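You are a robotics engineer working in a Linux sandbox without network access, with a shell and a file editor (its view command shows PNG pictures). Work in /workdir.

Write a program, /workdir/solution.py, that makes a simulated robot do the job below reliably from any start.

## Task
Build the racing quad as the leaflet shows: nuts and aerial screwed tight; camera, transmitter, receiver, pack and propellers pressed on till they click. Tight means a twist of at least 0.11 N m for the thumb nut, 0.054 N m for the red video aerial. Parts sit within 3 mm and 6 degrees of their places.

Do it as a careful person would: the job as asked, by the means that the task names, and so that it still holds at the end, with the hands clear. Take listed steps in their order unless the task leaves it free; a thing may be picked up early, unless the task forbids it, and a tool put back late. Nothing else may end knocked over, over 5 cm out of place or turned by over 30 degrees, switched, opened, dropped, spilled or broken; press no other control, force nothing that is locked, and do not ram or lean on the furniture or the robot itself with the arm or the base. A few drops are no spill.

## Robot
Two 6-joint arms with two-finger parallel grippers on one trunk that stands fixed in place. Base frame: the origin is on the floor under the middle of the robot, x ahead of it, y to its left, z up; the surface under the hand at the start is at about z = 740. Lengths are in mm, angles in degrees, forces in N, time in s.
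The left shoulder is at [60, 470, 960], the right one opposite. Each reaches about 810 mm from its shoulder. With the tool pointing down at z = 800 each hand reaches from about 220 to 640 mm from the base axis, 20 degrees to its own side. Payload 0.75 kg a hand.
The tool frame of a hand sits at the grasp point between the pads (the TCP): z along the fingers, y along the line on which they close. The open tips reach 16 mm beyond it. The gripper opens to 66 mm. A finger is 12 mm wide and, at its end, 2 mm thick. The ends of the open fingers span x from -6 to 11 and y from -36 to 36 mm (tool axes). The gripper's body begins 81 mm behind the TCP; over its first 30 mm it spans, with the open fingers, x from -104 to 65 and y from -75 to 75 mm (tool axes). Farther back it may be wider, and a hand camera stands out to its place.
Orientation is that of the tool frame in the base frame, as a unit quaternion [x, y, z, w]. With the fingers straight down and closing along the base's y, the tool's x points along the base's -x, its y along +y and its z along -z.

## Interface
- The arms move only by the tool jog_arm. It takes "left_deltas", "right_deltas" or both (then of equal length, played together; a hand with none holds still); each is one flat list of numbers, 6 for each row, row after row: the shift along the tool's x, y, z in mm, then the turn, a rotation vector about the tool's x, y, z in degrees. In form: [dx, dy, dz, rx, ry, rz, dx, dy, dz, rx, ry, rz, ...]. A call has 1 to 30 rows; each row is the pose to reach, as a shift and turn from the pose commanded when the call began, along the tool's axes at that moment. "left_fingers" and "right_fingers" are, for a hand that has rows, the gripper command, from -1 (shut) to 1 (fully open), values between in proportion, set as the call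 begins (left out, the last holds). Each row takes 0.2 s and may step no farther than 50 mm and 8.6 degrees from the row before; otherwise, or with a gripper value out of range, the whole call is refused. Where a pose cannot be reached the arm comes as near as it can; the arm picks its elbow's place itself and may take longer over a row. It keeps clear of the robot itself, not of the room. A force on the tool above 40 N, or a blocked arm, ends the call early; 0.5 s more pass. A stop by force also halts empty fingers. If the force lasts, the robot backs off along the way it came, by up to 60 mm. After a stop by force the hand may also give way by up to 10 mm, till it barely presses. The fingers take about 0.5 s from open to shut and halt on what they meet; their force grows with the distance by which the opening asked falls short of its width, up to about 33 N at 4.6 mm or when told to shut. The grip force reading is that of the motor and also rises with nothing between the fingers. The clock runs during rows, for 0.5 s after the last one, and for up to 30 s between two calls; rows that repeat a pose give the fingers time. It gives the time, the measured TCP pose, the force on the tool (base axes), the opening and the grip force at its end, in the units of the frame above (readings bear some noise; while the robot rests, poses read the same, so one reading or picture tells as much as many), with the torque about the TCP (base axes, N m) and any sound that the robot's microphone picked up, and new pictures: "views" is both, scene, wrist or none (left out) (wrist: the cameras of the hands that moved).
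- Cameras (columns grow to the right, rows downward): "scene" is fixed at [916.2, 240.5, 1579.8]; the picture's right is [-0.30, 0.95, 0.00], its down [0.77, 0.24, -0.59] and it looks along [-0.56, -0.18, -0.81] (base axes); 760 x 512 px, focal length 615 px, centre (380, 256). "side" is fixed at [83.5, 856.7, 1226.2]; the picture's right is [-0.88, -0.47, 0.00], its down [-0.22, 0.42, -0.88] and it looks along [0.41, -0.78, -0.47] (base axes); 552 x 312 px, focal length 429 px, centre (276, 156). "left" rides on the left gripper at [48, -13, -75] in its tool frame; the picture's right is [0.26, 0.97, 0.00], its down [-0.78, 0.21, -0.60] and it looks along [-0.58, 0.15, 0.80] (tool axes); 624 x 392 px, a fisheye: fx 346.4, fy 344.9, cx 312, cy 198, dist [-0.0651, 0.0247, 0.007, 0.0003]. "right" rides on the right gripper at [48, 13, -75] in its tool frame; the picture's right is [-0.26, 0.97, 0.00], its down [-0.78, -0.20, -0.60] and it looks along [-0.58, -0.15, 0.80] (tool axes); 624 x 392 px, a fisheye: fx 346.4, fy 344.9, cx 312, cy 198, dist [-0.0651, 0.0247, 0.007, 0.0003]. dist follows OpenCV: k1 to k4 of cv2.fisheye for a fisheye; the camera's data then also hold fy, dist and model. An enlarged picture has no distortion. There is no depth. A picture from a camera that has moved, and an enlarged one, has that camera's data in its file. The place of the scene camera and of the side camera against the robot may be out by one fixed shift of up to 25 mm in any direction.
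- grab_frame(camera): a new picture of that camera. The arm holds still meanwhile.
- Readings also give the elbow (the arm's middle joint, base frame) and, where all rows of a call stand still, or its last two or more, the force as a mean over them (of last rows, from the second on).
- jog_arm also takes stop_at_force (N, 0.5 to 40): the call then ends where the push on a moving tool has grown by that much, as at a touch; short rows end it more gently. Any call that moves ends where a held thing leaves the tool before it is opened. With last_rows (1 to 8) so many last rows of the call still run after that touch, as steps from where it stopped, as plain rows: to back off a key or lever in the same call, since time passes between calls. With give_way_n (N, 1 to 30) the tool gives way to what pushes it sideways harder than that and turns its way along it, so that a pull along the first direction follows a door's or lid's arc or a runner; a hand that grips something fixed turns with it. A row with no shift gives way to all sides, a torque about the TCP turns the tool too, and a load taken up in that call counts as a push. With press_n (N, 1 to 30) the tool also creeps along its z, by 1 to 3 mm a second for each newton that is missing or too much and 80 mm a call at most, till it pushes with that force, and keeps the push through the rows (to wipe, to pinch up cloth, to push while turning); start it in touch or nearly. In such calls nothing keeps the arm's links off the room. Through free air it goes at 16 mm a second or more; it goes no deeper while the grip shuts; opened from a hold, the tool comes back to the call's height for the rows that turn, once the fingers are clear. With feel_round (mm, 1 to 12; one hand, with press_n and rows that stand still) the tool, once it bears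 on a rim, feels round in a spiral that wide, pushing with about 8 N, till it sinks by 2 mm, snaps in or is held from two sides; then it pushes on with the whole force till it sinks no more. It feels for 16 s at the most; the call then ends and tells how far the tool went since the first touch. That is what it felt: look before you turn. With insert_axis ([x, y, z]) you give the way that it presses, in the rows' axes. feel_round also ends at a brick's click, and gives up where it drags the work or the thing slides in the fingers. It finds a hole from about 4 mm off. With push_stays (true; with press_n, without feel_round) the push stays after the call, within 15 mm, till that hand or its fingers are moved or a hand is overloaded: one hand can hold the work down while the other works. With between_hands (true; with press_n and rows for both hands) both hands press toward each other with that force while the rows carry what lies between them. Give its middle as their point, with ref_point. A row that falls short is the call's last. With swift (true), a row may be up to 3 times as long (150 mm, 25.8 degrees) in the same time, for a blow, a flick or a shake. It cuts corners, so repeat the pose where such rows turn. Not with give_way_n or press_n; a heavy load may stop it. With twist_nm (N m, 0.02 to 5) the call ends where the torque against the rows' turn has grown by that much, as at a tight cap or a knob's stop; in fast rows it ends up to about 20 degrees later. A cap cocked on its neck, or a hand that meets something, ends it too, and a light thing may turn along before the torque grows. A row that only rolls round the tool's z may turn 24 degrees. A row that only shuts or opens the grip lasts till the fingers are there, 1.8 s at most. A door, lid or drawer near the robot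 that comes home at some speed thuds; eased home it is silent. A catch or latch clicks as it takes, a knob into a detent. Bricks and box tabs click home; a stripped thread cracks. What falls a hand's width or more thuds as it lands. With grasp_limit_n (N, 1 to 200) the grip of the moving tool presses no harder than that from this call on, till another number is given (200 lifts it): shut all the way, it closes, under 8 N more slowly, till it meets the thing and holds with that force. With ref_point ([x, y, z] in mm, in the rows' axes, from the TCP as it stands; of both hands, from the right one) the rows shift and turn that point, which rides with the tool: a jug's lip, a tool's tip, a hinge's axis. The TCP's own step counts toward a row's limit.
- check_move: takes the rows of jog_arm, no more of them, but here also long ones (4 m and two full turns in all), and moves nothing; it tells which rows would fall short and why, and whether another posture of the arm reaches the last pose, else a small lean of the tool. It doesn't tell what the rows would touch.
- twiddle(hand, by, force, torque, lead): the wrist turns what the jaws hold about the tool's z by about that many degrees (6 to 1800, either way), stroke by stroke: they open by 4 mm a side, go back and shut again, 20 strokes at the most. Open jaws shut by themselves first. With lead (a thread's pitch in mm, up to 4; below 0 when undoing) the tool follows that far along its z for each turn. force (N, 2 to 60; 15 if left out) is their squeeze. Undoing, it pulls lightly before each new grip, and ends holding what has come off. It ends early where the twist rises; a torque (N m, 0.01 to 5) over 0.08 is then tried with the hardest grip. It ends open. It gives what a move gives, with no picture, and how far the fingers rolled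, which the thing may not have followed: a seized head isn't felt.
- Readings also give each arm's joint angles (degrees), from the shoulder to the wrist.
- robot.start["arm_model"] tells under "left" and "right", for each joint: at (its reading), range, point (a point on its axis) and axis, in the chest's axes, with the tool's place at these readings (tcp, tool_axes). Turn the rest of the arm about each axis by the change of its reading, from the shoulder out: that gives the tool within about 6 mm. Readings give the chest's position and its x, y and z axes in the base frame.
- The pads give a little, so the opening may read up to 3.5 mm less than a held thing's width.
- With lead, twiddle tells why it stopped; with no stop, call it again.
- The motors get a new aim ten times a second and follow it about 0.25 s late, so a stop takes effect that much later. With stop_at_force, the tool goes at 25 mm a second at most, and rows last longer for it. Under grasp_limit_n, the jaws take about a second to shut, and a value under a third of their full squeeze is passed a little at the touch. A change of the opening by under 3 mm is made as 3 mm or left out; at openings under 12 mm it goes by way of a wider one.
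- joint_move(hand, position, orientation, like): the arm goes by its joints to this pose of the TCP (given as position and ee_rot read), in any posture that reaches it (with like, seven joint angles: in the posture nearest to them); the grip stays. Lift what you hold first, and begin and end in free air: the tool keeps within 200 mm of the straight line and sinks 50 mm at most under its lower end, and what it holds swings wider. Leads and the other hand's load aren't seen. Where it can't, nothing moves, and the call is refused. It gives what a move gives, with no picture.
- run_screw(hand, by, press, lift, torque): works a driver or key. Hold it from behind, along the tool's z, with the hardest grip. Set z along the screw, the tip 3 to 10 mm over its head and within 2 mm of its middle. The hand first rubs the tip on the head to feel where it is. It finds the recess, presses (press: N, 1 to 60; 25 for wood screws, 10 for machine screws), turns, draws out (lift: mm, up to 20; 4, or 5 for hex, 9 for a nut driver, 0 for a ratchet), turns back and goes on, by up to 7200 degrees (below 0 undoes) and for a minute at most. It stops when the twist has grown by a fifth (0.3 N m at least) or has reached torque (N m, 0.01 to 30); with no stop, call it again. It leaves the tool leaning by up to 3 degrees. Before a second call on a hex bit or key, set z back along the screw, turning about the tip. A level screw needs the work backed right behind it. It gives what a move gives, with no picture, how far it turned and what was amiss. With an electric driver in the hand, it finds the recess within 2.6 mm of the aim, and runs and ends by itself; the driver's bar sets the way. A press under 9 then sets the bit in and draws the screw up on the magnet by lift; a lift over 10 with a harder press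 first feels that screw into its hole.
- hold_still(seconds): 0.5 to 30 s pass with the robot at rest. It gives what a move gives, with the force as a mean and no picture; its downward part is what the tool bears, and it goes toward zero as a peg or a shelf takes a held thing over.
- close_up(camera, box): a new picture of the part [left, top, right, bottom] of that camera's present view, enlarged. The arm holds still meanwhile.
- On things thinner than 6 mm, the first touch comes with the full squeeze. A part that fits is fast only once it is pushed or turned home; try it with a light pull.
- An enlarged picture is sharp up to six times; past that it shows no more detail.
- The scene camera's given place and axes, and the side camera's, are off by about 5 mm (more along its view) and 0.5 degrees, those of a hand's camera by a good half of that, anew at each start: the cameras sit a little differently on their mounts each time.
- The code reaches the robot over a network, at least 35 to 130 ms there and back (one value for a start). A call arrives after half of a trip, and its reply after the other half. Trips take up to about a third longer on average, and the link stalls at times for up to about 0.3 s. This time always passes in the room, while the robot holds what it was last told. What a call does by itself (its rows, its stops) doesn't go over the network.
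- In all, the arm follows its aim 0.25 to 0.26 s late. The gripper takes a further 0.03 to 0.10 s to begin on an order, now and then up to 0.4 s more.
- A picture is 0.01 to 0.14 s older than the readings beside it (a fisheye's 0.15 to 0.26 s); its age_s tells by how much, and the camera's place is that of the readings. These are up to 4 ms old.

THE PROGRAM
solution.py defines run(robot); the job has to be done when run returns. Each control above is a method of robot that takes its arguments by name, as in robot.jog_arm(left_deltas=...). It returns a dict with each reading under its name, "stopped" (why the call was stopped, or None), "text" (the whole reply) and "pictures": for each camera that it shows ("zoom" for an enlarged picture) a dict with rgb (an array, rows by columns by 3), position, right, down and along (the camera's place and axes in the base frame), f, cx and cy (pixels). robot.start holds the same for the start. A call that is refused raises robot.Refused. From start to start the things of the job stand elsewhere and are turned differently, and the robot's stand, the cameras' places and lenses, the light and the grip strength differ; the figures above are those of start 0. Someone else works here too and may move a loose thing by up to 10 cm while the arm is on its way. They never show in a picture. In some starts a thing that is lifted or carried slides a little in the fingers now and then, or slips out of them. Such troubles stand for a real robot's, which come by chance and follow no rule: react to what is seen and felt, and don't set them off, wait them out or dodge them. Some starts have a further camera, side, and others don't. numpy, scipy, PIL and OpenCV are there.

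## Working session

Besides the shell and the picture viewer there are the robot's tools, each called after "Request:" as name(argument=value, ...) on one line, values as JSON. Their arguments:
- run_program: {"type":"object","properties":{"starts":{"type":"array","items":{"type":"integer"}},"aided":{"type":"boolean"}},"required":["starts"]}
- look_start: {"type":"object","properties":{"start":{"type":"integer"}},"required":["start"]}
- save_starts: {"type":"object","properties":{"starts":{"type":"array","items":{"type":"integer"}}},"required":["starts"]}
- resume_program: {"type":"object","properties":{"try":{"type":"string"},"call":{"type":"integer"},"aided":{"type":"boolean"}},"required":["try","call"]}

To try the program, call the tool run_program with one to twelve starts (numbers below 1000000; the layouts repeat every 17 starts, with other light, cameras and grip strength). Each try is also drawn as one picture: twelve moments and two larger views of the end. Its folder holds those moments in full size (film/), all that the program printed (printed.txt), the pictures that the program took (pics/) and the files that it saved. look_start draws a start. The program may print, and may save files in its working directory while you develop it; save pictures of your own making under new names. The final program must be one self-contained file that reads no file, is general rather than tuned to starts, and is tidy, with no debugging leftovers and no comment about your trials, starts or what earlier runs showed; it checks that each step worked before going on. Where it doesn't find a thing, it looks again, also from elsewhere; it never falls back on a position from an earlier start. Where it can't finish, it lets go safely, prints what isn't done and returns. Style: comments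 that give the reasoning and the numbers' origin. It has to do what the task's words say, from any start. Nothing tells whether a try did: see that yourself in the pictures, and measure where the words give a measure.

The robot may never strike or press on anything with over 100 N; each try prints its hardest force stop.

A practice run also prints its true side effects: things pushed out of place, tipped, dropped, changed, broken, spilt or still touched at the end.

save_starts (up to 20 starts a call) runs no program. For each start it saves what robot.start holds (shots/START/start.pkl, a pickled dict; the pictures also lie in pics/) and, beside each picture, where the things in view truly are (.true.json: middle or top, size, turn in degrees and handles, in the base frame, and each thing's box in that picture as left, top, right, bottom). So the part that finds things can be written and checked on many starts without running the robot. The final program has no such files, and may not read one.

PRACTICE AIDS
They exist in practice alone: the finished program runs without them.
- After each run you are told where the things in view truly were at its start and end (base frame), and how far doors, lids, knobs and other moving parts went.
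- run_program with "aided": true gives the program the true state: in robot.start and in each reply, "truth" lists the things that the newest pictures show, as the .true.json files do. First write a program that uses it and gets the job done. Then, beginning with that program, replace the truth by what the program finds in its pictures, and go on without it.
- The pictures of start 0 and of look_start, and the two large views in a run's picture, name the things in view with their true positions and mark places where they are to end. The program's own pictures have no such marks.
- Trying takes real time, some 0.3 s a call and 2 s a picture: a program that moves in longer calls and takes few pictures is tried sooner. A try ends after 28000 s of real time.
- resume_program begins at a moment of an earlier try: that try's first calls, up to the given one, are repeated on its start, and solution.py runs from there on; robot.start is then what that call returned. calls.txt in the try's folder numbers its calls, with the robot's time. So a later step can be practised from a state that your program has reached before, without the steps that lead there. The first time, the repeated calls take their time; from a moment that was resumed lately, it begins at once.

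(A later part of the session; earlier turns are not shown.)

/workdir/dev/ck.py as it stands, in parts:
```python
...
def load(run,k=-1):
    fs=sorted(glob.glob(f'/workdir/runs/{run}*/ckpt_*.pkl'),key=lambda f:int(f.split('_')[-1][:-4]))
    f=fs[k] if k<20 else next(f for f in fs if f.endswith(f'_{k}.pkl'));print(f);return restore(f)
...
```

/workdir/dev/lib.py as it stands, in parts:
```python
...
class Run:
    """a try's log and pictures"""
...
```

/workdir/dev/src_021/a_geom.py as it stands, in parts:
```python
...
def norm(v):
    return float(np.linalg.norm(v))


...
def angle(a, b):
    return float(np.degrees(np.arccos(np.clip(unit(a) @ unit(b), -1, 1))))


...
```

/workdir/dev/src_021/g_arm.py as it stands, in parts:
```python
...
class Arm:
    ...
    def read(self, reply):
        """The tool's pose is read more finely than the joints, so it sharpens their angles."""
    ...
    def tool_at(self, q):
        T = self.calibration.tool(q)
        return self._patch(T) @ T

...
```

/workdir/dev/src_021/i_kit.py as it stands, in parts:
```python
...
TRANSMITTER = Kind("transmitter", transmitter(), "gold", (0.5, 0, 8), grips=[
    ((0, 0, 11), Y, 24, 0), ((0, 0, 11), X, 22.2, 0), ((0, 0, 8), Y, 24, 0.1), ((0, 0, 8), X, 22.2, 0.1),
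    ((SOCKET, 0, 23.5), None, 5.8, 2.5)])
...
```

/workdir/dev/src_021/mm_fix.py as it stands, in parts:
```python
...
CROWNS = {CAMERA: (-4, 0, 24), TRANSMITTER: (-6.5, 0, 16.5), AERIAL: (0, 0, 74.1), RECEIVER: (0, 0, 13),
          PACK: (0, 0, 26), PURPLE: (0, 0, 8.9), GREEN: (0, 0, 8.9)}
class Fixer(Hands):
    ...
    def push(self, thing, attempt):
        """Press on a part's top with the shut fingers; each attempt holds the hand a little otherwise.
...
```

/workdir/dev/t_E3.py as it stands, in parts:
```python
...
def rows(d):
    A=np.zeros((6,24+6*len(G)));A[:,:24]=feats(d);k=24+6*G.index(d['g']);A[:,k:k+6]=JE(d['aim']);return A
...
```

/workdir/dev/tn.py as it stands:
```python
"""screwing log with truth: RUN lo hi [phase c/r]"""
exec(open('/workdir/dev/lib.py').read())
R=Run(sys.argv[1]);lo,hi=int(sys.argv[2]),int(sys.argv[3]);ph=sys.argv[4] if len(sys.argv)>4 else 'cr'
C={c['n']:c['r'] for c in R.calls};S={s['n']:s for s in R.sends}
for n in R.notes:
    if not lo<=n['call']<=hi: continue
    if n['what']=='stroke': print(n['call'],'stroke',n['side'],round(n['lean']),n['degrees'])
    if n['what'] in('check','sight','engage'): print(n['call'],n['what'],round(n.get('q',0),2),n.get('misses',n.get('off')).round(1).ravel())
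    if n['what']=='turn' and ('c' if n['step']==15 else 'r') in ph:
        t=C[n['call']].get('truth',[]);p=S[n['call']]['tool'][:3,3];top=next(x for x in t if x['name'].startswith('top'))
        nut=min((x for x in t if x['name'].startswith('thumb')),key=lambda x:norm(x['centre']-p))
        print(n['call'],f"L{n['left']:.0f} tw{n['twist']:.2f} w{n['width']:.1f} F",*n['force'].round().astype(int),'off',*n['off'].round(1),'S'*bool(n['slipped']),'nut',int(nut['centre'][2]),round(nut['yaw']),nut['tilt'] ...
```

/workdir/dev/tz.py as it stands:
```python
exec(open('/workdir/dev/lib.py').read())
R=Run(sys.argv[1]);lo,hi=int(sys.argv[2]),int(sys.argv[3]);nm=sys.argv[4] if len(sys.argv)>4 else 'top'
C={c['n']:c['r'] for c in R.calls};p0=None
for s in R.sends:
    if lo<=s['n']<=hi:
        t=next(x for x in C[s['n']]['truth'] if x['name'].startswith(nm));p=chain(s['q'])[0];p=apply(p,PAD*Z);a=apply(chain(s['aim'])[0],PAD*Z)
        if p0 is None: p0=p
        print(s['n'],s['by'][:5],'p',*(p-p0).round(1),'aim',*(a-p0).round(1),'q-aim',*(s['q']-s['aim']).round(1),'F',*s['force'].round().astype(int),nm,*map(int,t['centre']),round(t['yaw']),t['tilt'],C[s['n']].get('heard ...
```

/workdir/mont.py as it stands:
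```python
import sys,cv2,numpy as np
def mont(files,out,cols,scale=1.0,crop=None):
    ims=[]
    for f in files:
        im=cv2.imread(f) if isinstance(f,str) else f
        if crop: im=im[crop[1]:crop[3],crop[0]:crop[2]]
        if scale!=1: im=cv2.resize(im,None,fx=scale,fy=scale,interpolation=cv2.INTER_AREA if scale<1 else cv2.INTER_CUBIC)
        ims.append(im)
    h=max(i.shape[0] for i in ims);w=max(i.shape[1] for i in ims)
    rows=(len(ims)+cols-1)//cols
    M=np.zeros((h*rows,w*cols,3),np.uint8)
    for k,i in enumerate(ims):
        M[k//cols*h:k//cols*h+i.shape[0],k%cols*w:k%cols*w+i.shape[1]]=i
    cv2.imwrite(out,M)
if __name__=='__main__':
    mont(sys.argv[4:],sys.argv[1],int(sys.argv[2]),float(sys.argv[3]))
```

```bash
cd /workdir && for s in 2 5 7 15; do echo "== $s"; python3 dev/tn.py 022_start$s 0 900 | grep stroke | tr '\n' ';'; echo; done; python3 dev/tn.py 022_start5 0 900 c | grep -v -e engage -e sight| cut -c1-110
```

```text
== 2
179 stroke right 20 0;187 stroke right 20 0;195 stroke right 20 0;203 stroke right 20 0;263 stroke right 0 90.0;375 stroke right 0 80;
== 5
167 stroke left 20 80;266 stroke left 20 80;348 stroke left 0 315;400 stroke left 0 90;464 stroke left 0 180.0;547 stroke left 0 90;
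== 7
163 stroke right 0 315;208 stroke right 0 90;300 stroke right 15 125;373 stroke right 15 90;423 stroke right 0 315;469 stroke right 0 90;
== 15
152 stroke right 40 80;253 stroke right 40 80;320 stroke right 25 80;427 stroke right 25 80;517 stroke right 0 125;607 stroke right 0 90;
125 check 0.77 [-0.1 -0.4  0.3 -0.2 -0.3  0.5 -0.1 -0.3  0.4 -0.2 -0.4  0.3 -0.1 -0.4  0.2]
167 stroke left 20 80
266 stroke left 20 80
273 L65 tw0.01 w12.8 F 5 -5 -2 off -0.4 -0.3 -2.0  nut 797 -156 0 top 480 50 793 -92 0
274 L50 tw-0.02 w12.8 F 6 -6 -1 off -0.4 -0.5 -1.4  nut 797 -171 1 top 480 50 794 -92 1
275 L35 tw-0.01 w12.8 F -3 2 -1 off -1.0 -0.7 -0.5  nut 798 174 1 top 479 51 794 -92 1
276 L20 tw0.00 w12.8 F -4 2 0 off -1.1 -1.0 -0.4  nut 798 160 2 top 479 51 794 -92 2
277 L5 tw-0.03 w12.8 F -3 2 -1 off -1.0 -0.8 -0.3  nut 798 145 2 top 480 51 795 -92 2
282 L-15 tw-0.03 w12.4 F 3 -4 0 off -1.0 -0.9 -0.8  nut 796 126 0 top 480 49 793 -92 0
283 L-30 tw0.02 w12.2 F 1 -1 -1 off -0.6 -0.2 -0.8  nut 796 116 0 top 480 50 793 -92 0
284 L-45 tw-0.04 w12.1 F -2 0 0 off -0.9 -1.1 -0.5  nut 796 104 1 top 480 50 793 -92 1
285 L-60 tw-0.01 w12.1 F -3 3 0 off -1.1 -0.7 0.3  nut 797 89 1 top 480 50 794 -92 1
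286 L-75 tw-0.04 w12.1 F -4 3 0 off -1.0 -1.2 0.1  nut 797 75 1 top 480 50 794 -92 1
291 L-95 tw0.03 w12.4 F 6 -5 -1 off -0.2 -0.9 0.5  nut 796 54 0 top 480 50 793 -92 0
292 L-110 tw0.03 w12.2 F 4 -4 0 off -0.5 -1.2 0.3  nut 796 39 0 top 480 50 793 -92 0
293 L-125 tw0.03 w12.2 F -3 2 0 off -0.5 -1.5 0.6  nut 796 23 0 top 480 50 793 -92 0
294 L-140 tw-0.00 w12.2 F -4 3 1 off -0.9 -1.7 0.9  nut 796 8 0 top 480 51 793 -92 0
295 L-155 tw0.07 w12.2 F -3 2 -1 off -0.9 -2.2 0.7  nut 796 -7 1 top 480 51 793 -92 1
300 L-175 tw0.12 w12.8 F 2 -4 -3 off -0.9 -0.6 0.4  nut 796 -17 0 top 480 50 793 -93 0
301 L-190 tw-0.00 w12.2 F 4 -3 -2 off -0.7 -1.2 0.4  nut 796 -17 0 top 480 50 793 -93 0
302 L-205 tw0.21 w12.2 F -2 2 0 off -1.0 -1.2 0.7 S nut 796 -24 0 top 480 51 793 -93 0
306 L-220 tw0.21 w12.1 F -4 3 0 off -0.6 -1.7 0.4 S nut 796 -24 1 top 480 50 793 -93 1
310 L-235 tw0.18 w12.1 F -2 1 0 off -0.9 -1.4 -0.8  nut 796 -24 1 top 480 51 793 -93 1
311 L-250 tw0.12 w12.6 F -5 3 1 off -1.6 -0.8 -0.2 S nut 797 -31 1 top 480 51 794 -93 1
348 stroke left 0 315
400 stroke left 0 90
405 L65 tw0.03 w12.8 F -2 2 -2 off -0.4 0.4 -1.7  nut 796 -17 0 top 480 51 793 -93 0
406 L50 tw0.03 w12.8 F -3 4 -2 off -0.4 0.2 -1.3  nut 796 -32 0 top 480 51 793 -93 0
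407 L35 tw0.00 w12.8 F 1 -4 -1 off 0.6 -1.1 -0.1  nut 797 -47 1 top 480 50 794 -91 1
408 L20 tw0.03 w12.8 F 2 -2 0 off 0.0 -0.6 -0.8  nut 797 -62 1 top 480 50 794 -92 1
409 L5 tw0.01 w12.8 F 0 -1 0 off -0.2 -0.1 -1.1  nut 796 -77 1 top 480 51 793 -93 1
410 L-10 tw0.04 w12.8 F 2 -1 -3 off -0.4 -0.2 -1.6  nut 796 -92 0 top 480 50 793 -93 0
414 L-25 tw0.09 w12.8 F -3 4 0 off -0.6 -0.2 -0.3  nut 796 -107 1 top 480 50 794 -93 1
415 L-40 tw0.13 w12.8 F -4 4 1 off -0.5 -0.2 -0.2  nut 796 -121 1 top 480 50 793 -93 1
416 L-55 tw-0.01 w12.6 F -3 3 -2 off 0.5 -0.7 1.8  nut 798 -125 1 top 480 50 794 -92 1
417 L-70 tw0.15 w12.1 F 0 0 -2 off -0.0 -0.8 -0.2  nut 796 -126 0 top 480 50 793 -93 0
418 L-85 tw0.20 w12.1 F -1 -1 0 off -0.2 -1.0 -0.3  nut 796 -138 0 top 480 50 793 -93 0
419 L-100 tw0.19 w12.6 F 2 -2 -3 off -0.5 -1.2 -0.1 S nut 795 -144 0 top 480 50 793 -93 0
423 L-115 tw0.22 w12.6 F -2 3 -3 off -0.2 0.5 -1.2 S nut 796 -144 1 top 480 51 793 -93 1
433 L-130 tw0.23 w12.4 F -4 4 -3 off 0.3 0.2 0.6 S nut 797 -145 1 top 480 51 794 -93 1
464 stroke left 0 180.0
547 stroke left 0 90
552 L65 tw-0.01 w12.1 F -1 -1 -3 off -0.3 0.0 -1.5  nut 796 -157 0 top 480 50 793 -93 0
553 L50 tw0.01 w12.1 F -1 1 -5 off -0.3 -0.0 -1.2  nut 796 -172 0 top 480 50 793 -93 0
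554 L35 tw0.02 w12.1 F 2 -3 0 off -0.4 -0.8 -1.3  nut 796 173 0 top 480 50 793 -93 0
555 L20 tw0.01 w12.1 F 1 -1 -1 off -0.5 -0.7 -2.1  nut 795 158 0 top 480 50 793 -93 0
556 L5 tw0.09 w12.1 F 3 -4 -2 off -0.6 -0.9 -2.0  nut 795 143 0 top 480 50 793 -93 0
557 L-10 tw0.09 w12.1 F 2 -3 -1 off -0.5 -0.8 -2.2  nut 795 128 0 top 480 50 793 -93 0
561 L-25 tw0.16 w12.1 F -2 2 -1 off -0.9 0.7 -1.2  nut 796 115 0 top 480 50 793 -93 0
562 L-40 tw0.23 w12.2 F 0 1 0 off -0.6 0.3 -1.6 S nut 795 105 0 top 480 50 793 -93 0
566 L-55 tw0.24 w12.2 F 0 1 -1 off -0.1 -0.4 -1.0 S nut 796 104 0 top 480 50 793 -93 0
570 L-70 tw0.25 w12.2 F 2 -2 0 off 0.4 -1.3 -0.9 S nut 796 103 0 top 480 50 793 -93 0
```

```bash
cd /workdir && python3 dev/tz.py 022_start15 519 545 | cut -c1-130; echo; python3 dev/tz.py 022_start15 609 632 | cut -c1-130
```

```text
520 settl p 0.0 0.0 0.0 aim 2.0 2.6 8.9 q-aim -0.0 0.9 -0.0 -0.0 0.2 0.3 F -4 -3 1 top 528 -49 793 -93 0 
521 follo p -0.3 -0.8 32.9 aim 5.2 3.3 61.3 q-aim 0.2 2.6 0.5 -0.2 -0.1 -0.3 F 1 1 -2 top 528 -49 793 -93 0 
522 settl p 0.2 0.5 0.3 aim 2.1 2.6 9.0 q-aim 0.0 1.0 -0.3 -0.1 0.4 0.2 F -3 -4 1 top 528 -49 793 -93 0 
523 follo p 0.3 -1.5 33.1 aim 5.2 3.3 61.3 q-aim 0.1 2.4 0.8 -0.4 -0.3 -0.2 F 2 2 -2 top 528 -49 793 -93 0 
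524 settl p 1.6 0.2 1.1 aim 2.1 2.6 9.0 q-aim -0.2 0.9 -0.3 0.2 0.3 -0.0 F 0 0 0 top 528 -49 793 -93 0 
525 finge p 2.2 -1.0 0.8 aim 2.4 2.6 8.9 q-aim -0.2 0.9 -0.1 -0.2 0.3 0.0 F -1 -2 1 top 528 -49 793 -93 0 
526 swing p 1.6 -1.0 -0.3 aim 2.1 2.6 8.8 q-aim -0.2 0.5 0.7 -0.1 -0.6 -0.7 F 4 3 6 top 528 -50 793 -93 0 
527 finge p -0.0 -2.1 -3.6 aim 2.1 2.6 8.8 q-aim -0.2 0.6 1.3 -0.0 -0.8 -0.3 F 3 2 1 top 528 -50 793 -93 0 
528 swing p 1.3 -0.0 2.2 aim 4.6 3.8 18.8 q-aim -0.0 1.4 0.6 -0.1 -0.3 -0.1 F 2 3 -1 top 528 -50 793 -93 0 
529 finge p 0.3 -1.0 2.3 aim 4.6 3.8 18.8 q-aim -0.0 1.3 0.6 -0.1 0.1 -0.1 F 0 0 0 top 528 -49 793 -93 0 
530 swing p 2.2 -1.0 2.4 aim 4.6 3.8 18.6 q-aim -0.1 1.3 0.6 -0.1 -0.3 -0.6 F 0 0 1 top 528 -50 794 -93 1 
531 finge p 3.0 -0.2 5.7 aim 4.6 3.8 18.6 q-aim -0.1 1.3 -0.1 -0.2 0.3 -0.2 F -2 -2 0 top 528 -50 793 -93 0 
532 swing p 1.1 -0.7 3.1 aim 4.6 3.8 18.6 q-aim -0.0 1.3 0.5 -0.2 -0.0 0.4 F 4 3 0 top 528 -50 793 -93 0 
533 finge p 0.4 -1.2 0.2 aim 4.6 3.8 18.6 q-aim -0.0 1.2 1.2 -0.1 -0.6 -0.1 F 2 2 0 top 528 -50 793 -93 0 
534 swing p 1.9 -1.1 4.0 aim 4.6 3.8 18.3 q-aim -0.1 1.2 0.3 -0.1 0.2 -0.6 F -2 -3 -1 top 527 -50 795 -91 2 
535 finge p 1.9 -0.9 4.2 aim 4.6 3.8 18.3 q-aim -0.1 1.2 0.3 -0.1 0.2 -0.1 F 0 0 0 top 526 -50 794 -91 1 
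536 swing p 1.5 -0.1 3.8 aim 4.6 3.8 18.3 q-aim -0.0 1.2 0.5 -0.1 -0.1 0.0 F 2 2 -1 top 526 -50 794 -91 1 
537 finge p 1.1 -1.1 3.3 aim 4.6 3.8 18.3 q-aim -0.1 1.1 0.8 -0.1 -0.1 -0.0 F 0 0 2 top 526 -49 794 -92 1 
538 swing p 0.6 -0.2 3.0 aim 4.6 3.8 18.0 q-aim 0.0 1.1 0.8 -0.1 -0.2 -0.5 F 2 0 0 top 527 -49 795 -93 1 
539 finge p 1.2 0.3 5.4 aim 4.6 3.8 18.0 q-aim -0.0 1.1 0.2 -0.1 0.3 -0.2 F -1 -2 0 top 527 -49 794 -93 1 
540 swing p 0.6 -0.1 3.7 aim 4.6 3.8 18.0 q-aim -0.0 1.1 0.6 0.0 -0.0 -0.1 F -3 -2 1 top 527 -49 794 -93 1 
541 finge p 1.5 -0.2 5.3 aim 4.6 3.8 18.0 q-aim -0.1 1.1 0.3 -0.0 0.2 -0.0 F -2 -2 0 top 527 -49 795 -93 1 
542 swing p -0.4 -1.2 2.9 aim 4.6 3.8 17.8 q-aim -0.0 1.2 0.6 -0.0 0.3 -0.2 F -3 -2 0 top 527 -49 794 -93 1 
543 finge p -0.1 -0.9 3.1 aim 4.6 3.8 17.8 q-aim -0.0 1.1 0.6 -0.1 0.2 -0.2 F -1 -1 -1 top 527 -49 794 -93 1 
544 swing p 1.0 0.2 3.1 aim 4.6 3.9 17.8 q-aim -0.0 1.1 0.6 -0.0 -0.2 0.1 F 2 2 0 top 527 -49 794 -93 1 
545 finge p 0.9 -0.1 3.2 aim 4.6 3.9 17.8 q-aim -0.0 1.1 0.6 -0.1 -0.1 0.1 F -1 -1 0 top 527 -49 794 -93 1 

609 follo p 0.0 0.0 0.0 aim 4.2 5.2 23.1 q-aim -0.0 2.0 0.6 -0.1 -0.0 0.4 F 5 4 -1 top 527 -53 795 -100 3 
611 settl p 0.9 1.1 -32.2 aim 2.1 3.9 -27.0 q-aim -0.1 0.3 0.4 -0.2 0.1 0.0 F 0 1 1 top 527 -53 795 -100 3 
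612 finge p 0.5 1.1 -32.7 aim 1.9 3.9 -26.9 q-aim -0.1 0.4 0.4 -0.0 0.0 -0.0 F 0 1 4 top 527 -55 795 -98 2 
613 swing p 0.8 1.8 -31.6 aim 3.3 4.7 -24.7 q-aim 0.0 0.4 0.6 -0.1 -0.1 -0.4 F -1 -1 2 top 528 -55 796 -99 2 
614 swing p 0.8 2.3 -31.6 aim 3.5 5.4 -24.8 q-aim -0.0 0.4 0.5 -0.0 0.1 -0.7 F -2 -1 2 top 528 -55 796 -99 2 
615 swing p 0.7 2.4 -31.5 aim 3.8 6.0 -24.8 q-aim -0.0 0.2 1.0 -0.1 -0.1 -0.5 F -4 -3 2 top 527 -55 796 -99 1 
616 swing p 0.6 2.7 -31.9 aim 4.3 6.6 -24.8 q-aim -0.0 -0.0 1.5 -0.0 -0.4 -0.5 F -4 -3 2 top 527 -55 796 -99 1 
617 swing p 0.7 3.1 -32.5 aim 4.9 7.0 -24.8 q-aim 0.1 -0.2 1.9 -0.1 -0.8 -0.4 F -4 -2 0 top 527 -55 796 -99 1 
618 swing p 0.8 5.8 -33.0 aim 5.6 7.2 -24.7 q-aim 0.2 0.3 0.9 0.2 -0.2 -0.5 F -6 -4 1 top 527 -53 796 -100 1 
619 finge p 2.5 4.7 -33.1 aim 5.6 7.2 -24.7 q-aim 0.0 0.8 0.1 0.0 0.3 -0.4 F -4 -4 0 top 527 -52 795 -100 3 
620 swing p 0.3 1.4 -33.9 aim 5.9 6.3 -9.6 q-aim 0.0 2.1 0.6 0.1 -0.3 -0.1 F 2 1 -1 top 527 -52 795 -100 3 
621 finge p 0.2 1.6 -33.3 aim 5.9 6.3 -9.6 q-aim 0.0 2.1 0.6 -0.0 -0.2 -0.1 F 1 1 0 top 527 -54 796 -98 1 
622 swing p 0.3 2.0 -32.6 aim 3.3 4.7 -24.9 q-aim 0.0 0.6 0.3 -0.1 0.3 -0.5 F -4 -4 0 top 527 -57 796 -101 2 
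623 swing p 0.3 2.7 -32.8 aim 3.5 5.4 -24.8 q-aim 0.0 0.4 0.7 -0.0 -0.1 -1.0 F 0 0 3 top 527 -57 796 -102 2 
624 swing p 0.1 3.2 -33.0 aim 3.8 6.0 -24.8 q-aim 0.1 0.2 1.2 -0.1 -0.5 -0.6 F 0 0 1 top 527 -57 796 -102 1 
625 swing p -0.2 4.4 -33.2 aim 4.3 6.6 -24.8 q-aim 0.1 0.1 1.4 0.1 -0.6 -0.7 F 0 0 2 top 527 -58 796 -104 1 
626 swing p 1.5 3.7 -32.9 aim 4.9 7.0 -24.8 q-aim -0.0 0.3 1.1 0.1 -0.3 -0.7 F -3 -3 0 top 529 -72 796 -117 1 
627 swing p 1.3 3.8 -33.0 aim 5.6 7.2 -24.7 q-aim -0.0 0.1 1.3 0.2 -0.3 -0.4 F -4 -4 0 top 525 -87 796 -133 1 
628 finge p 2.1 4.7 -36.2 aim 5.6 7.2 -24.7 q-aim 0.1 0.8 0.7 0.0 -0.4 0.0 F -1 0 1 top 523 -86 796 -133 2 
629 swing p 0.2 1.3 -31.0 aim 6.0 6.4 -9.5 q-aim 0.1 2.0 0.3 -0.1 0.3 0.2 F 0 0 -1 top 525 -86 796 -133 0 
630 follo p 0.3 0.6 -1.9 aim 5.4 4.8 24.5 q-aim 0.2 2.3 0.7 -0.4 -0.3 -0.3 F 2 2 0 top 525 -86 796 -133 0 
631 settl p -0.2 -0.1 -34.4 aim 2.1 3.9 -27.1 q-aim -0.1 0.5 0.5 -0.1 0.2 -0.3 F -3 -2 1 top 525 -86 796 -133 0 
632 follo p 0.9 0.4 0.8 aim 5.4 4.8 24.5 q-aim 0.1 1.8 1.0 -0.2 -0.5 -0.2 F 4 3 -1 top 525 -86 796 -133 0 
```

```bash
cd /workdir && cat > dev/t_tot.py <<'EOF'
"""true total turn of each screwed part: RUN..."""
exec(open('/workdir/dev/lib.py').read())
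for name in sys.argv[1:]:
    R=Run(name);C={c['n']:c['r'] for c in R.calls};S={s['n']:s for s in R.sends};tot=None;rows=[]
    def flush():
        if rows: print(name,f'lean{lean:.0f}',' '.join(rows[-9:]))
    last_left=-1e9
    for n in R.notes:
        if n['what']=='stroke': ln=n['lean']
        if n['what']!='turn': continue
        t=C[n['call']].get('truth',[]);p=S[n['call']]['tool'][:3,3]
        nut=min((x for x in t if x['name'].startswith(('thumb','red video'))),key=lambda x:norm(x['centre']-p))
        host=next(x for x in t if x['name'].startswith('top' if nut['name'][0]=='t' else 'video'))
        y=nut['yaw']-host['yaw']
        if n['left']>last_left+500:
            flush();rows=[];tot=n['step']
        else:
            d=(yl-y)%360
            d-=360*round((d-n['step'])/360);tot+=d
        yl=y;last_left=n['left'];lean=ln
        rows.append(f"{tot:.0f}/{n['twist']:.2f}{'S'*bool(n['slipped'])}")
    flush()
EOF
python3 dev/t_tot.py 022_start{2,5,7,15,12,13,9,16}
```

```text
022_start2 lean0 2126/0.01 2135/0.04 2149/0.07 2163/0.10 2175/0.13 2185/0.17 2188/0.21S 2188/0.22S 2188/0.22S
022_start5 lean20 2166/-0.00 2181/0.07 2186/0.08 2190/0.12 2190/-0.00 2197/0.21S 2197/0.21S 2197/0.18 2204/0.12S
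022_start5 lean0 2138/0.04 2153/0.09 2167/0.13 2172/-0.01 2172/0.15 2184/0.20 2190/0.19S 2190/0.22S 2191/0.23S
022_start5 lean0 2102/0.01 2117/0.02 2132/0.01 2147/0.09 2162/0.09 2175/0.16 2185/0.23S 2186/0.24S 2187/0.25S
022_start7 lean0 2131/-0.02 2146/-0.01 2160/0.04 2173/0.01 2187/0.10 2199/0.16 2205/0.18S 2206/0.24S 2207/0.20S
022_start7 lean15 2108/0.01 2122/-0.05 2137/0.07 2151/0.04 2164/0.13 2176/0.17 2181/0.18S 2182/0.18S 2183/0.16S
022_start7 lean0 2122/-0.01 2137/0.02 2152/0.05 2165/0.03 2179/0.14 2190/0.21S 2191/0.19 2197/0.20S 2198/0.22S
022_start15 lean40 2176/-0.10 2182/0.14 2185/0.19 2185/0.03 2186/0.02 2191/0.04S 2192/0.22S 2193/0.11 2193/-0.02S
022_start15 lean25 2172/0.03 2184/0.19 2188/0.12 2188/-0.01 2188/0.09 2194/0.22S 2194/0.10S 2195/0.11 2195/0.07S
022_start15 lean0 2196/0.05 2198/0.04 2197/0.02 2198/0.01 2198/0.11 2201/0.13 2202/0.13S 2202/0.18S 2203/0.10S
022_start12 lean30 1313/0.04 1373/0.08S 1386/-0.03 1401/-0.01 1416/0.03 1430/0.05 1444/0.09S 1443/0.19S 1443/0.15S
022_start13 lean30 1318/0.02 1378/0.03 1393/-0.00 1407/0.02 1422/0.06 1436/0.08S 1443/0.12S 1443/0.09S 1442/0.12S
022_start9 lean45 1352/0.00S 1366/-0.02 1382/-0.01 1396/0.02 1411/-0.00 1424/0.05 1433/0.07S 1442/0.09S 1443/0.18S
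022_start16 lean25 1306/0.04 1366/0.03 1379/0.04 1395/0.01 1410/0.03 1424/0.06 1435/0.16S 1439/0.09S 1439/0.14S
```

```bash
cd /workdir && sed -n 302,306p runs/022_start12/calls.txt | cut -c1-150; cat dev/ck.py dev/t_smoke.py dev/t_fix.py; cat src/k_plan.py | sed -n 1,70p; cat src/j_bench.py
```

```text
302 741.4 s jog_arm
303 742.7 s jog_arm
304 744.9 s jog_arm
305 749.0 s jog_arm
306 752.8 s jog_arm
exec(open('/workdir/dev/show.py').read().split("if __name__")[0])
exec(open('/workdir/dev/logwrap.py').read())
class _Dummy: n=0
_R[0]=_Dummy()
def load(run,k=-1):
    fs=sorted(glob.glob(f'/workdir/runs/{run}*/ckpt_*.pkl'),key=lambda f:int(f.split('_')[-1][:-4]))
    f=fs[k] if k<20 else next(f for f in fs if f.endswith(f'_{k}.pkl'));print(f);return restore(f)
def mapim(bench):
    h=bench.heights(bench.known());im=np.dstack([np.clip((h-735)*5,0,255)]*3).astype(np.uint8);im[...,1]+=(bench.bare*50).astype(np.uint8)*(im[...,1]<200)
    m=(bench.middle-Relief.LOW).astype(int);return np.ascontiguousarray(im[m[0]-220:m[0]+200,max(m[1]-480,0):m[1]+480])
"""run an experiment's run() on the stubbed ideal robot"""
import sys
exp,lays=sys.argv[1],sys.argv[2:];sys.argv=sys.argv[:1]
src_=open('/workdir/dev/t_dry.py').read().replace('b.build();b.leave()','go(b,r,lay)')
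exec(src_)
import traceback as _tb
CAP=[0];TAG=[''];checkpoint=lambda *a:None
exec(open(exp).read())
def go(b,r,lay):
    g=globals();B0=g['Builder'];g['Builder']=lambda r:b;g['layout']=lambda r:lay;Arm.zoom=lambda *a,**k:None
    run(r);g['Builder']=B0
for lay in map(int,lays): dry(lay)
exec(open('/workdir/dev/t_plan.py').read().split("THR=9")[0])
src=open('/workdir/dev/fake.py').read();g=globals();Rot=Rotation
exec(src[src.index('class Fake'):src.index("os.chdir")])
NOTES=[]
def note(**k): NOTES.append(k)
class F2(Fake):
    n=0;w=0
    def jog_arm(s,**k):
        s.n+=1;r=Fake.jog_arm(s,**k)
        for h in ('left','right'): r[h+'_grip_width']=max(r[h+'_grip_width'],s.w)
        return r
def builder(lay):
    B,A_=bench_of(lay);r=F2();b=Builder(r);b.bench=B
    for a,f in zip(b.arms,A_): a.calibration=f.calibration;a.calibration.x[33:36]=0
    b.snap=lambda *a,**k:None
    return b,r
def put(b,s):
    th=next(t for t in b.bench.things if t.kind is s.kind and not t.seat);th.T=s.goals()[0];th.seat=s;s.part=th;return th
if __name__=='__main__':
  for lay in map(int,sys.argv[1:]):
    b,r=builder(lay);seats=b.seats();out=[];t0=time.time()
    for i,s in enumerate(seats):
        th=put(b,s)
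        if s.way=='screw':
            th.seat=None;c=apply(s.host.T,s.at[:3,3])+THREADS[s.kind].height*Z;o=f'{s.name[:1]}{i}:'
            for L in (315,90):
                arm,tool,deg=b.stroke(th,c,L);o+=f'{arm.side[0]}{angle(tool[:3,2],-Z):.0f}/{deg:.0f},'
            if s.kind is AERIAL:
                keep=THREADS[AERIAL];THREADS[AERIAL]=keep._replace(height=9,width=11.8)
                arm,tool,deg=b.stroke(th,c-54*Z,315);o+=f'foot{arm.side[0]}{angle(tool[:3,2],-Z):.0f}/{deg:.0f}';THREADS[AERIAL]=keep
            out.append(o)
            if '-s' in os.environ.get('O',''):
                r.w=THREADS[s.kind].width-1;n,t=r.n,r.t;s.left=THREADS[s.kind].degrees;a=b.screw(th,s,False);c=s.left;b.screw(th,s,True);out[-1]+=f'({a},{c},{s.left},{r.n-n},{r.t-t:.0f}s)';r.w=0
            th.seat=s;th.T=s.goals()[0]
        if s.kind in CROWNS and '-p' in os.environ.get('O',''):
            pr=[];b.press=lambda arm,p:pr.append((arm.side[0],angle(arm.tool[:3,2],-Z),apply(inv(th.T),apply(arm.tool,p))));b.push(th,0)
            out.append(f'P{s.name[:3]}:'+(f'{pr[0][0]}{pr[0][1]:.0f}' if pr else 'NONE'))
    print(lay,OFF[lay],' '.join(out),round(time.time()-t0),flush=True)
# ============================================================================
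# Planning.  A part often cannot go to its seat in one grip: it lies on its
# side, or only the other arm reaches the seat.  So the cheapest chain of grips
# is sought, with the part set down on bare mat in between.
# ============================================================================
Plan = collections.namedtuple("Plan", "cost arm grip start goal direct")
RELAY = 3.0                             # the cost of one more setting down


def awkwardness(arm, tools):
    """A cost for each pose of the tool; infinite where the arm cannot be there, and 40 mm higher."""
    q = arm.calibration.joints(tools, 0)
    room = np.minimum(leeway(q), leeway(arm.calibration.joints(shift(0, 0, 40) @ tools, 0)) + 2)
    lean = np.degrees(np.arccos(np.clip(-tools[..., 2, 2], -1, 1)))
    dip = np.degrees(np.arccos(np.clip(-(tools[..., :3, :3] @ arm.mount[:3, 2])[..., 2], -1, 1)))
    # A nearly straight elbow or wrist moves coarsely, and a camera that looks along the bench sees little.
    cost = (lean / 40) ** 2 + (dip / 70) ** 4 + (np.maximum(36 - q[..., 2] + CRANK, 0) / 12) ** 2 \
        + (np.maximum(35 - q[..., 4], 0) / 15) ** 2 + (np.maximum(15 - room, 0) / 12) ** 2
    return np.where(room > 4, cost, np.inf)


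def grip_costs(arms, kind, poses, relief, slack=3.0, slope=0.45):
    """The cost of each grip (last index) for each arm (middle index) on a part in each of these poses.

    The open fingers need 'slack' mm each, and the line on which they close may rise by 'slope'.
    """
    grips = kind.grips
    costs = np.full((len(poses), len(arms), len(grips.tools)), np.inf)
    down = np.einsum("ki,gij->kgj", poses[:, 2, :3], grips.tools[:, :3, :3])
    usable = (down[..., 2] < -0.6) & (np.abs(down[..., 1]) < slope) & np.isfinite(grips.costs)
    k, g = np.nonzero(usable)
    tools = poses[k] @ grips.tools[g]
    each = np.stack([awkwardness(arm, tools) for arm in arms], 1) + (grips.costs[g] + 5 * down[k, g, 1] ** 2)[:, None]
    reached = np.nonzero(np.isfinite(each).any(1))[0]
    for part in np.array_split(reached, len(reached) // 300 + 1):
        each[part] += relief.crowding(tools[part], grips.widths[g[part]], slack)[:, None]
    costs[k, :, g] = each
    return costs


def free_spots(bench, thing, arms, aside, uneven=False):
    """Poses on bare mat in which to set a part down: for each turn, the best for both arms and for either.

    A part that is to stay 'aside' keeps off the quad's site, and if it can, out of the strip that the quad fills.
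    If 'uneven' ground will do, it may also lie on the rests that other parts have left.
    """
    kind, poses = thing.kind, []
    heights = bench.heights(bench.known(thing))
    free = bench.bare & (heights <= MAT)
    if uneven:
        free |= (Relief(bench.ground).maps[16] > MAT) & (heights == bench.heights([])) & (np.abs(heights - MAT - 6) < 7)
    free &= ~(bench.site & aside)
    room = cv2.distanceTransform(cv2.morphologyEx(free.astype(np.uint8), cv2.MORPH_OPEN, np.ones((5, 5), np.uint8)),
                                 cv2.DIST_L2, 3)
    places = np.stack(np.meshgrid(*(m + np.arange(-h, h, 12) for m, h in zip(bench.middle, MAT_HALF)), [MAT]), -1)
    places = places.reshape(-1, 3)
    far = np.array([np.linalg.norm(places - arm.shoulder, axis=1) for arm in arms])
    wishes = np.array([np.maximum(far.max(0), 540)] + [np.abs(d - 480) + 0.3 * far.max(0) for d in far])
    wishes += 6 * aside * np.maximum(145 + kind.shape.radius / 2 - np.abs(places[:, 1] - bench.middle[1]), 0)
    # Set down upright, or lying as it does, or on a flat side.
    rests = [rest for rest in kind.rests if rest[2, 2] > 0.99
             or kind is not AERIAL and np.abs(rest[2, :3]).max() > 0.98 and rest[2, 2] > -0.5]
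    lying = kind.grounded(kind.settled(thing.T, 0)[:3, :3])
    rests += [lying] * all(angle(rest[2, :3], lying[2, :3]) > 8 for rest in rests)
    points = np.r_[kind.shape.edge_points[:60], kind.shape.face_points[:40]]
    for rest in rests:
        for turn in range(0, 360, 20) if kind.turns or rest[2, 2] < 0.99 else (0,):
            T = pose(rot(Z, turn)) @ rest
            least = room.take(Relief.cells(places[:, None] + apply(T, points))).min(1)
            for wish, count in zip(wishes, (3, 1, 1)):
# ============================================================================
# What lies on the bench, and how much room it leaves a hand.
# ============================================================================
MAT_HALF = np.array([150.0, 390.0])     # the jig is in the middle of the mat
LEAFLET = 172.0                         # this far behind the jig's middle it rises, leaning away at 45 degrees


class Thing:
    """A part: its pose (None while it is not known) and, once it is mounted, its seat."""

    def __init__(self, kind, T=None):
        self.kind, self.shape, self.T, self.seat = kind, kind.shape, T, None
        self.last = shift(0, 0, -999)   # where it was when it went missing
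        self.fresh = True               # it still lies where it was first seen
        self.failed = []                # grips that did not work

    @property
    def centre(self):
        return apply(self.T, self.shape.centre)


def skin(solids, step):
    """Points about a step apart all over the sides of four-sided solids."""
    points = []
    for solid in solids:
        for face in solid.faces:
            a, b, c, d = solid.vertices[list(face)]
            u, v = (np.linspace(0, 1, int(max(norm(p), norm(q)) / step) + 2)[:, None]
                    for p, q in ((b - a, c - d), (d - a, c - b)))
            points.append(((1 - v[:, None]) * (a + u * (b - a)) + v[:, None] * (d + u * (c - d))).reshape(-1, 3))
    return np.unique(np.concatenate(points).round(1), axis=0)


FINGER_SKIN = np.r_[skin(FINGERS[1].solids[:1], 5.5), skin(FINGERS[1].solids[1:], 11)]
BODY_SKIN = skin([Solid("black", rect(*box[:4]), *box[4:]) for box in BODY_BOXES], 22)
SLACK = 5.0                             # each open finger stands this far off the part


class Relief:
    """The height of everything, on a 1 mm grid, with its outlines grown by several margins."""

    LOW, HIGH = np.array([0, -660]), np.array([900, 660])
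    MARGINS = (2, 4, 7, 16)

    def __init__(self, heights):
        self.maps = {}
        for k in range(1, self.MARGINS[-1] + 1):
            heights = cv2.dilate(heights, cv2.getStructuringElement(cv2.MORPH_CROSS if k % 2 else cv2.MORPH_RECT, (3, 3)))
            if k in self.MARGINS:
                self.maps[k] = heights

    @classmethod
    def cells(cls, points):
        size = cls.HIGH - cls.LOW
        x, y = (np.clip(points[..., k] + (0.5 - cls.LOW[k]), 0, size[k] - 1).astype(np.int32) for k in (0, 1))
        return x * size[1] + y

    def over(self, points, margin):
        """The least height of each set of points over the relief."""
        return (points[..., 2] - self.maps[margin].take(self.cells(points))).min(-1)

    def finger_room(self, tools, openings, margins=(2,)):
        """The least height of the fingers over the relief, for each pose and each margin."""
        local = FINGER_SKIN + np.minimum(openings, OPEN)[:, None, None] / 2 * Y
        local = np.concatenate([local, local * (1, -1, 1)], 1).astype(np.float32)
        points = local @ np.swapaxes(tools[:, :3, :3], 1, 2).astype(np.float32) + tools[:, None, :3, 3].astype(np.float32)
        cells = self.cells(points)
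        return [(points[..., 2] - self.maps[margin].take(cells)).min(-1) for margin in margins]

    def crowding(self, tools, widths, least):
        """A cost for each pose of a hand round so wide a part; infinite without room for the least slack."""
        cost = np.full(len(tools), np.inf)
        body = apply(tools.astype(np.float32), BODY_SKIN)
        free = np.nonzero(self.over(body, 7) > 3)[0]
        tight = self.finger_room(tools[free], widths[free] + 2 * least)[0]
        free, tight = free[tight > 0.8], tight[tight > 0.8]
        wide = np.array(self.finger_room(tools[free], widths[free] + 2 * SLACK, self.MARGINS[:3]))
        cost[free] = 0.6 * np.maximum(2 - tight, 0) + (1.5, 1, 0.4) @ (wide < 0.5) \
            + 0.1 * np.clip(12 - self.over(body[free], 16), 0, 12)
        return cost

    def opening(self, tool, width, least):
        """How wide to open round a part: by the full slack if there is room."""
        openings = np.minimum(width + 2 * np.linspace(SLACK, least, 4), OPEN)
        clear = self.finger_room(np.array([tool] * 4), openings)[0] > 0.5
        return float(openings[clear.argmax() if clear.any() else -1])

    def passes(self, tools, width, load=None):
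        """For each pose, whether a hand and the points that it carries are well clear of everything."""
        fingers = FINGER_SKIN + width / 2 * Y
        points = np.r_[BODY_SKIN, fingers, fingers * (1, -1, 1), np.zeros((0, 3)) if load is None else load]
        return self.over(apply(tools, points), 16) > 14


class Bench:
    """The base plate in its jig, the parts, and the fixed things around them."""

    def __init__(self, middle, base=None):
        self.base = Thing(BASE, base)
        self.things = [Thing(kind) for kind in KIT]
        self.middle = np.array(middle)
        places = np.dstack(np.meshgrid(*map(np.arange, Relief.LOW, Relief.HIGH), indexing="ij"))
        x, y = np.moveaxis(places, -1, 0)
        self.ground = np.where(self.on_mat(places), MAT, TABLE).astype(np.float32)
        behind = (x > self.middle[0] + LEAFLET) & (np.abs(y - self.middle[1]) < 220)
        self.ground[behind] += x[behind] - self.middle[0] - LEAFLET + 5
        # The robot's own platform, and the column of each arm.
        self.ground[x < 165] = 865
        self.ground[np.hypot(x - 60, np.abs(y) - 470) < 105] = 1000
        self.bare = self.on_mat(places)
        self.strange, self.site = np.zeros_like(self.bare), np.zeros_like(self.bare)

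    def on_mat(self, points):
        return (np.abs(points[..., :2] - self.middle) < MAT_HALF).all(-1)

    @property
    def box(self):
        """Where parts may lie: from the table's near edge to the leaflet, and 80 mm past the mat's ends."""
        return self.middle - (215, MAT_HALF[1] + 80), self.middle + (LEAFLET, MAT_HALF[1] + 80)

    def known(self, *but):
        return [thing for thing in [self.base] + self.things if thing.T is not None and thing not in but]

    def loose(self):
        return [thing for thing in self.things if thing.T is not None and not thing.seat]

    def lose(self, thing):
        thing.last, thing.T, thing.seat, thing.fresh = thing.T, None, None, False

    def move(self, thing, T):
        """Give a thing a new pose, and take along what is mounted on it."""
        for other in self.things:
            if other.seat and other.seat.host is thing:
                self.move(other, T @ inv(thing.T) @ other.T)
        thing.T = T

    def others(self, *but):
        return [(thing.shape, thing.T) for thing in self.known(*but)]

    def heights(self, things):
        heights = np.where(self.strange, np.maximum(self.ground, MAT + 12), self.ground)
        for thing in things:
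            points = apply(thing.T, np.r_[thing.shape.face_points, thing.shape.edge_points])
            np.maximum.at(heights.reshape(-1), Relief.cells(points), points[:, 2])
        return heights

    def footprint(self, things):
        """How far these things stand out from the ground."""
        return Relief(self.heights(things) - self.heights([]))

    def relief(self, *but):
        return Relief(self.heights(self.known(*but)))

    def floor(self, kind, T):
        """The highest ground under a part on the mat."""
        return max(MAT, self.heights([]).take(Relief.cells(apply(T, kind.shape.face_points))).max())

    def rested(self, kind, T, within):
        """The pose laid flat on the mat or the table, if no corner has to move more than so much for it."""
        corners = apply(T, kind.shape.vertices)
        flat = kind.settled(T, MAT if self.on_mat(apply(T, kind.balance)) else TABLE)
        return flat if np.linalg.norm(apply(flat, kind.shape.vertices) - corners, axis=1).max() < within else T

    def vacate(self, thing):
        """A part has left its place: the mat is bare there, unless the part stood on a rest or a pin."""
        under = self.footprint([thing])
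        if thing.kind is AERIAL and thing.fresh or thing.T[2, 2] > 0.998 and thing.T[2, 3] > MAT + 5 and thing.fresh:
            self.ground[under.maps[2] > 0] = thing.T[2, 3] + (0 if thing.kind in (MOTOR_ARM, TOP) else 10)
        else:
            self.bare |= (under.maps[16] > 0) & (self.ground == MAT)
        thing.fresh = False

    def note_clutter(self, pictures):
        """Whatever is seen on the mat and is no part is a rest or a pin, up to 12 mm high."""
        volume = Volume(pictures, *self.box, self.on_mat, self.others(), MAT + 12)
        back = np.c_[np.eye(2)[::-1], Relief.LOW - volume.low[:2]] / volume.STEP[0]
        bare, seen, wood = (cv2.warpAffine(
            volume.level(z, channel)[1], back, self.ground.shape[::-1], flags=cv2.INTER_LINEAR | cv2.WARP_INVERSE_MAP)
            for z, channel in ((MAT, -2), (MAT, -1), (MAT + 7, HUES.index("wood"))))
        inner = cv2.erode(self.bare.astype(np.uint8), np.ones((17, 17), np.uint8)) > 0
        parts = self.footprint(self.known())
        self.ground[inner & (wood > 0.5) & (parts.maps[2] == 0)] = MAT + 8
        self.strange = inner & (seen > 0.6) & (bare < 0.55 * seen) & (parts.maps[16] == 0)
        self.bare &= bare > 0.45

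    def explain(self, thing):
        """A part that is found late may be what was taken for clutter."""
        self.strange &= self.footprint([thing]).maps[16] == 0
```

```bash
cd /workdir && cat > dev/t_x.py <<'EOF'
exec(open('/workdir/dev/ck.py').read())
b,seats=load('022_start12',304)
vtx=seats[6].part
class Stop(Exception): pass
def tr(arm,q,o=None):
    T=arm.tool_at(q);print('   ',arm.side,'lean',round(angle(T[:3,2],-Z)),'z',T[:3,2].round(2),'y',T[:3,1].round(2));return False
b.travel=tr
for crown in [(-6.5,0,16.5),(-6.5,-9,16.5),(-6.5,9,16.5),(-8,-10,16.5),(0,-10,13.9),(0,10,13.9),(8,-10,13.9),(8,10,13.9)]:
    CROWNS[TRANSMITTER]=crown;print(crown);b.push(vtx,0)
EOF
python3 dev/t_x.py
```

```text
/workdir/runs/022_start12/ckpt_304.pklTraceback (most recent call last):
  File "/workdir/dev/t_x.py", line 2, in <module>
    b,seats=load('022_start12',304)
            ~~~~^^^^^^^^^^^^^^^^^^^
  File "<string>", line 7, in load
  File "<string>", line 59, in restore
AttributeError: Can't get attribute 'Refused' on <module '__main__' from '/workdir/dev/t_x.py'>
```

```bash
cd /workdir && echo "class Refused(Exception): pass" >> dev/ck.py && python3 dev/t_x.py
```

```text
/workdir/runs/022_start12/ckpt_304.pkl
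(-6.5, 0, 16.5)
(-6.5, -9, 16.5)
(-6.5, 9, 16.5)
(-8, -10, 16.5)
(0, -10, 13.9)
(0, 10, 13.9)
(8, -10, 13.9)
(8, 10, 13.9)
```

```bash
cd /workdir && sed -n 1,125p src/b_shape.py; grep -n "^def \|^class " src/a_geom.py src/f_kinematics.py
```

```text
# ============================================================================
# Shapes.  Every thing is a union of convex solids with flat marks on them.
# One description serves to find a thing, to measure it and to keep clear of it.
# ============================================================================
# Hue, its tolerance, then the ranges of saturation and of brightness (as a
# share of the mat's), wide enough for shadow on one side and glare on the other.
COLOURS = {
    "red": (358, 13, 0.28, 2, 0.12, 9),
    "orange": (22, 9, 0.58, 2, 0.2, 9),
    "yellow": (48, 11, 0.5, 2, 0.3, 9),
    "gold": (41, 15, 0.64, 2, 0.15, 9),
    "brass": (39, 14, 0.36, 2, 0.15, 9),
    "green": (135, 35, 0.25, 2, 0.15, 9),
    "blue": (218, 16, 0.42, 2, 0.25, 9),
    "purple": (282, 22, 0.25, 2, 0.15, 9),
    "wood": (36, 10, 0.2, 0.66, 0.3, 9),
    "cream": (0, 999, -1, 0.33, 0.9, 9),
    "white": (0, 999, -1, 0.17, 1.0, 9),
    "pale": (0, 999, -1, 0.3, 0.3, 9),
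    "steel": (0, 999, -1, 0.36, 0.1, 9),
    "carbon": (0, 999, -1, 0.45, -1, 0.8),
    "black": (0, 999, -1, 2, -1, 0.55),
    "any": (0, 999, -1, 2, -1, 9),
}
COLOUR_INDEX = {name: i for i, name in enumerate(COLOURS)}
COLOUR_TABLE = np.array(list(COLOURS.values()), np.float32)
TELLING = np.array([name not in ("pale", "steel", "any") for name in COLOURS])
MOST_FACES = 26


def disc(radius, x=0.0, y=0.0, corners=None):
    corners = corners or (24 if radius > 5 else 16 if radius > 1.9 else 12)
    a = np.arange(corners) * 2 * np.pi / corners
    return np.c_[x + radius * np.cos(a), y + radius * np.sin(a)]


def rect(x0, x1, y0, y1, radius=0.0):
    """A rectangle, anticlockwise, its corners rounded by the radius."""
    (x0, x1), (y0, y1) = sorted((x0, x1)), sorted((y0, y1))
    r = radius
    corners = [(x1 - r, y1 - r), (x0 + r, y1 - r), (x0 + r, y0 + r), (x1 - r, y0 + r)]
    steps = np.radians([0, 30, 60, 90] if r else [0])
    return np.array([(x + r * np.cos(a + k * np.pi / 2), y + r * np.sin(a + k * np.pi / 2))
                     for k, (x, y) in enumerate(corners) for a in steps])


class Solid:
    """The convex body between two outlines of like form at two heights; a faint one shows no edges."""

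    def __init__(self, colour, low, z0, z1, high=None, at=EYE, bevel=0.0, side=None, faint=False):
        high = low if high is None else high
        n = len(low)
        V = apply(at, np.r_[np.c_[low, np.full(n, z0)], np.c_[high, np.full(n, z1)]])
        i, j = np.arange(n), np.roll(np.arange(n), -1)
        sides = unit(np.cross(V[n + j] - V[i], V[n + i] - V[j]))
        self.normals = np.r_[sides, [-at[:3, 2]], [at[:3, 2]]]
        offsets = -(V @ self.normals.T).max(0)
        self.planes = np.c_[self.normals, offsets]
        self.vertices, self.bevel, self.faint = V, bevel, faint
        self.faces = [(a, b, n + b, n + a) for a, b in zip(i, j)] + [tuple(i), tuple(n + i)]
        self.colours = [COLOUR_INDEX[side or colour]] * n + [COLOUR_INDEX[colour]] * 2
        # Each edge: its two ends and the two faces that meet in it.
        self.edges = np.r_[np.c_[i, j, i, np.full(n, n)], np.c_[n + i, n + j, i, np.full(n, n + 1)],
                           np.c_[j, n + j, i, j]]


def rod(colour, radius, z0, z1, x=0.0, y=0.0, top=None, **more):
    low = disc(radius, x, y)
    return Solid(colour, low, z0, z1, disc(top or radius, x, y, len(low)), **more)


class Mark:
    """A print or an opening in a face that looks along the z of 'at'."""

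    def __init__(self, colour, outline, z, at=EYE):
        self.colour, self.outline = COLOUR_INDEX[colour], np.asarray(outline, np.float32)
        self.at = at @ shift(0, 0, z)

    def covers(self, points):
        local = apply(inv(self.at), points)
        return np.array([abs(z) < 0.05 and cv2.pointPolygonTest(self.outline, (x, y), False) >= 0
                         for x, y, z in local.tolist()], bool)


class Shape:
    """Solids and marks, with points spread along their edges and over their faces."""

    def __init__(self, items, step=1.2):
        self.solids = [s for s in items if isinstance(s, Solid)]
        self.marks = [m for m in items if isinstance(m, Mark)]
        self.vertices = np.concatenate([s.vertices for s in self.solids])
        low, high = self.vertices.min(0), self.vertices.max(0)
        self.centre, self.radius = (low + high) / 2, norm(high - low) / 2
        self.planes = np.array([np.r_[s.planes, s.planes[[0] * (MOST_FACES - len(s.planes))]]
                                for s in self.solids], np.float32)
        self.middles = np.array([s.vertices.mean(0) for s in self.solids])
        self.radii = np.array([np.linalg.norm(s.vertices - s.vertices.mean(0), axis=1).max()
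                               for s in self.solids])
        self._sample_edges(step)
        self._sample_faces(1.7 * step)

    def edge_table(self):
        """A row for each edge: ends, face normals, outward way, colours, bevel."""
        rows = []
        for s in (s for s in self.solids if not s.faint):
            a, b, f, g = s.edges.T
            colours = np.array(s.colours)
            rows.append(np.c_[s.vertices[a], s.vertices[b], s.normals[f], s.normals[g],
                              unit(s.normals[f] + s.normals[g]), colours[f], colours[g],
                              np.full(len(a), s.bevel)])
        for m in self.marks:
            a = apply(m.at, np.c_[m.outline, np.zeros(len(m.outline))])
            b, up = np.roll(a, -1, 0), np.tile(m.at[:3, 2], (len(a), 1))
            rows.append(np.c_[a, b, up, up, unit(np.cross(b - a, up)),
                              np.tile([m.colour, m.colour, 0], (len(a), 1))])
        return np.concatenate(rows)

    def _sample_edges(self, step):
        table = self.edge_table()
        lengths = np.linalg.norm(table[:, 3:6] - table[:, :3], axis=1)
        counts = np.ceil(lengths / step).astype(int)
        row = np.repeat(np.arange(len(table)), counts)
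        share = np.concatenate([(np.arange(n) + 0.5) / n for n in counts])
        t = table[row]
        points = t[:, :3] + share[:, None] * (t[:, 3:6] - t[:, :3])
src/a_geom.py:20:def unit(v):
src/a_geom.py:25:def norm(v):
src/a_geom.py:29:def exp_rot(radians):
src/a_geom.py:33:def log_rot(R):
src/a_geom.py:38:def rot(axis, degrees):
src/a_geom.py:42:def angle(a, b):
src/a_geom.py:46:def turn_of(R):
src/a_geom.py:50:def align(a, b):
src/a_geom.py:58:def heading(v):
src/a_geom.py:62:def spin(axis, degrees):
src/a_geom.py:72:def wrap(value, period=360.0):
src/a_geom.py:76:def pose(R=None, p=(0, 0, 0)):
src/a_geom.py:84:def shift(*p):
src/a_geom.py:88:def about(point, R):
src/a_geom.py:93:def inv(T):
src/a_geom.py:98:def apply(T, points):
src/a_geom.py:104:def gap(A, B):
src/a_geom.py:110:def stepped(T, step):
src/a_geom.py:114:def carry(lever):
src/a_geom.py:121:def between(A, B, share):
src/f_kinematics.py:12:def chain(q):
src/f_kinematics.py:23:def jacobian(q, point=None):
src/f_kinematics.py:31:def solve_joints(T):
src/f_kinematics.py:47:def leeway(q):
src/f_kinematics.py:52:def weights_on(q):
src/f_kinematics.py:61:class Calibration:
```

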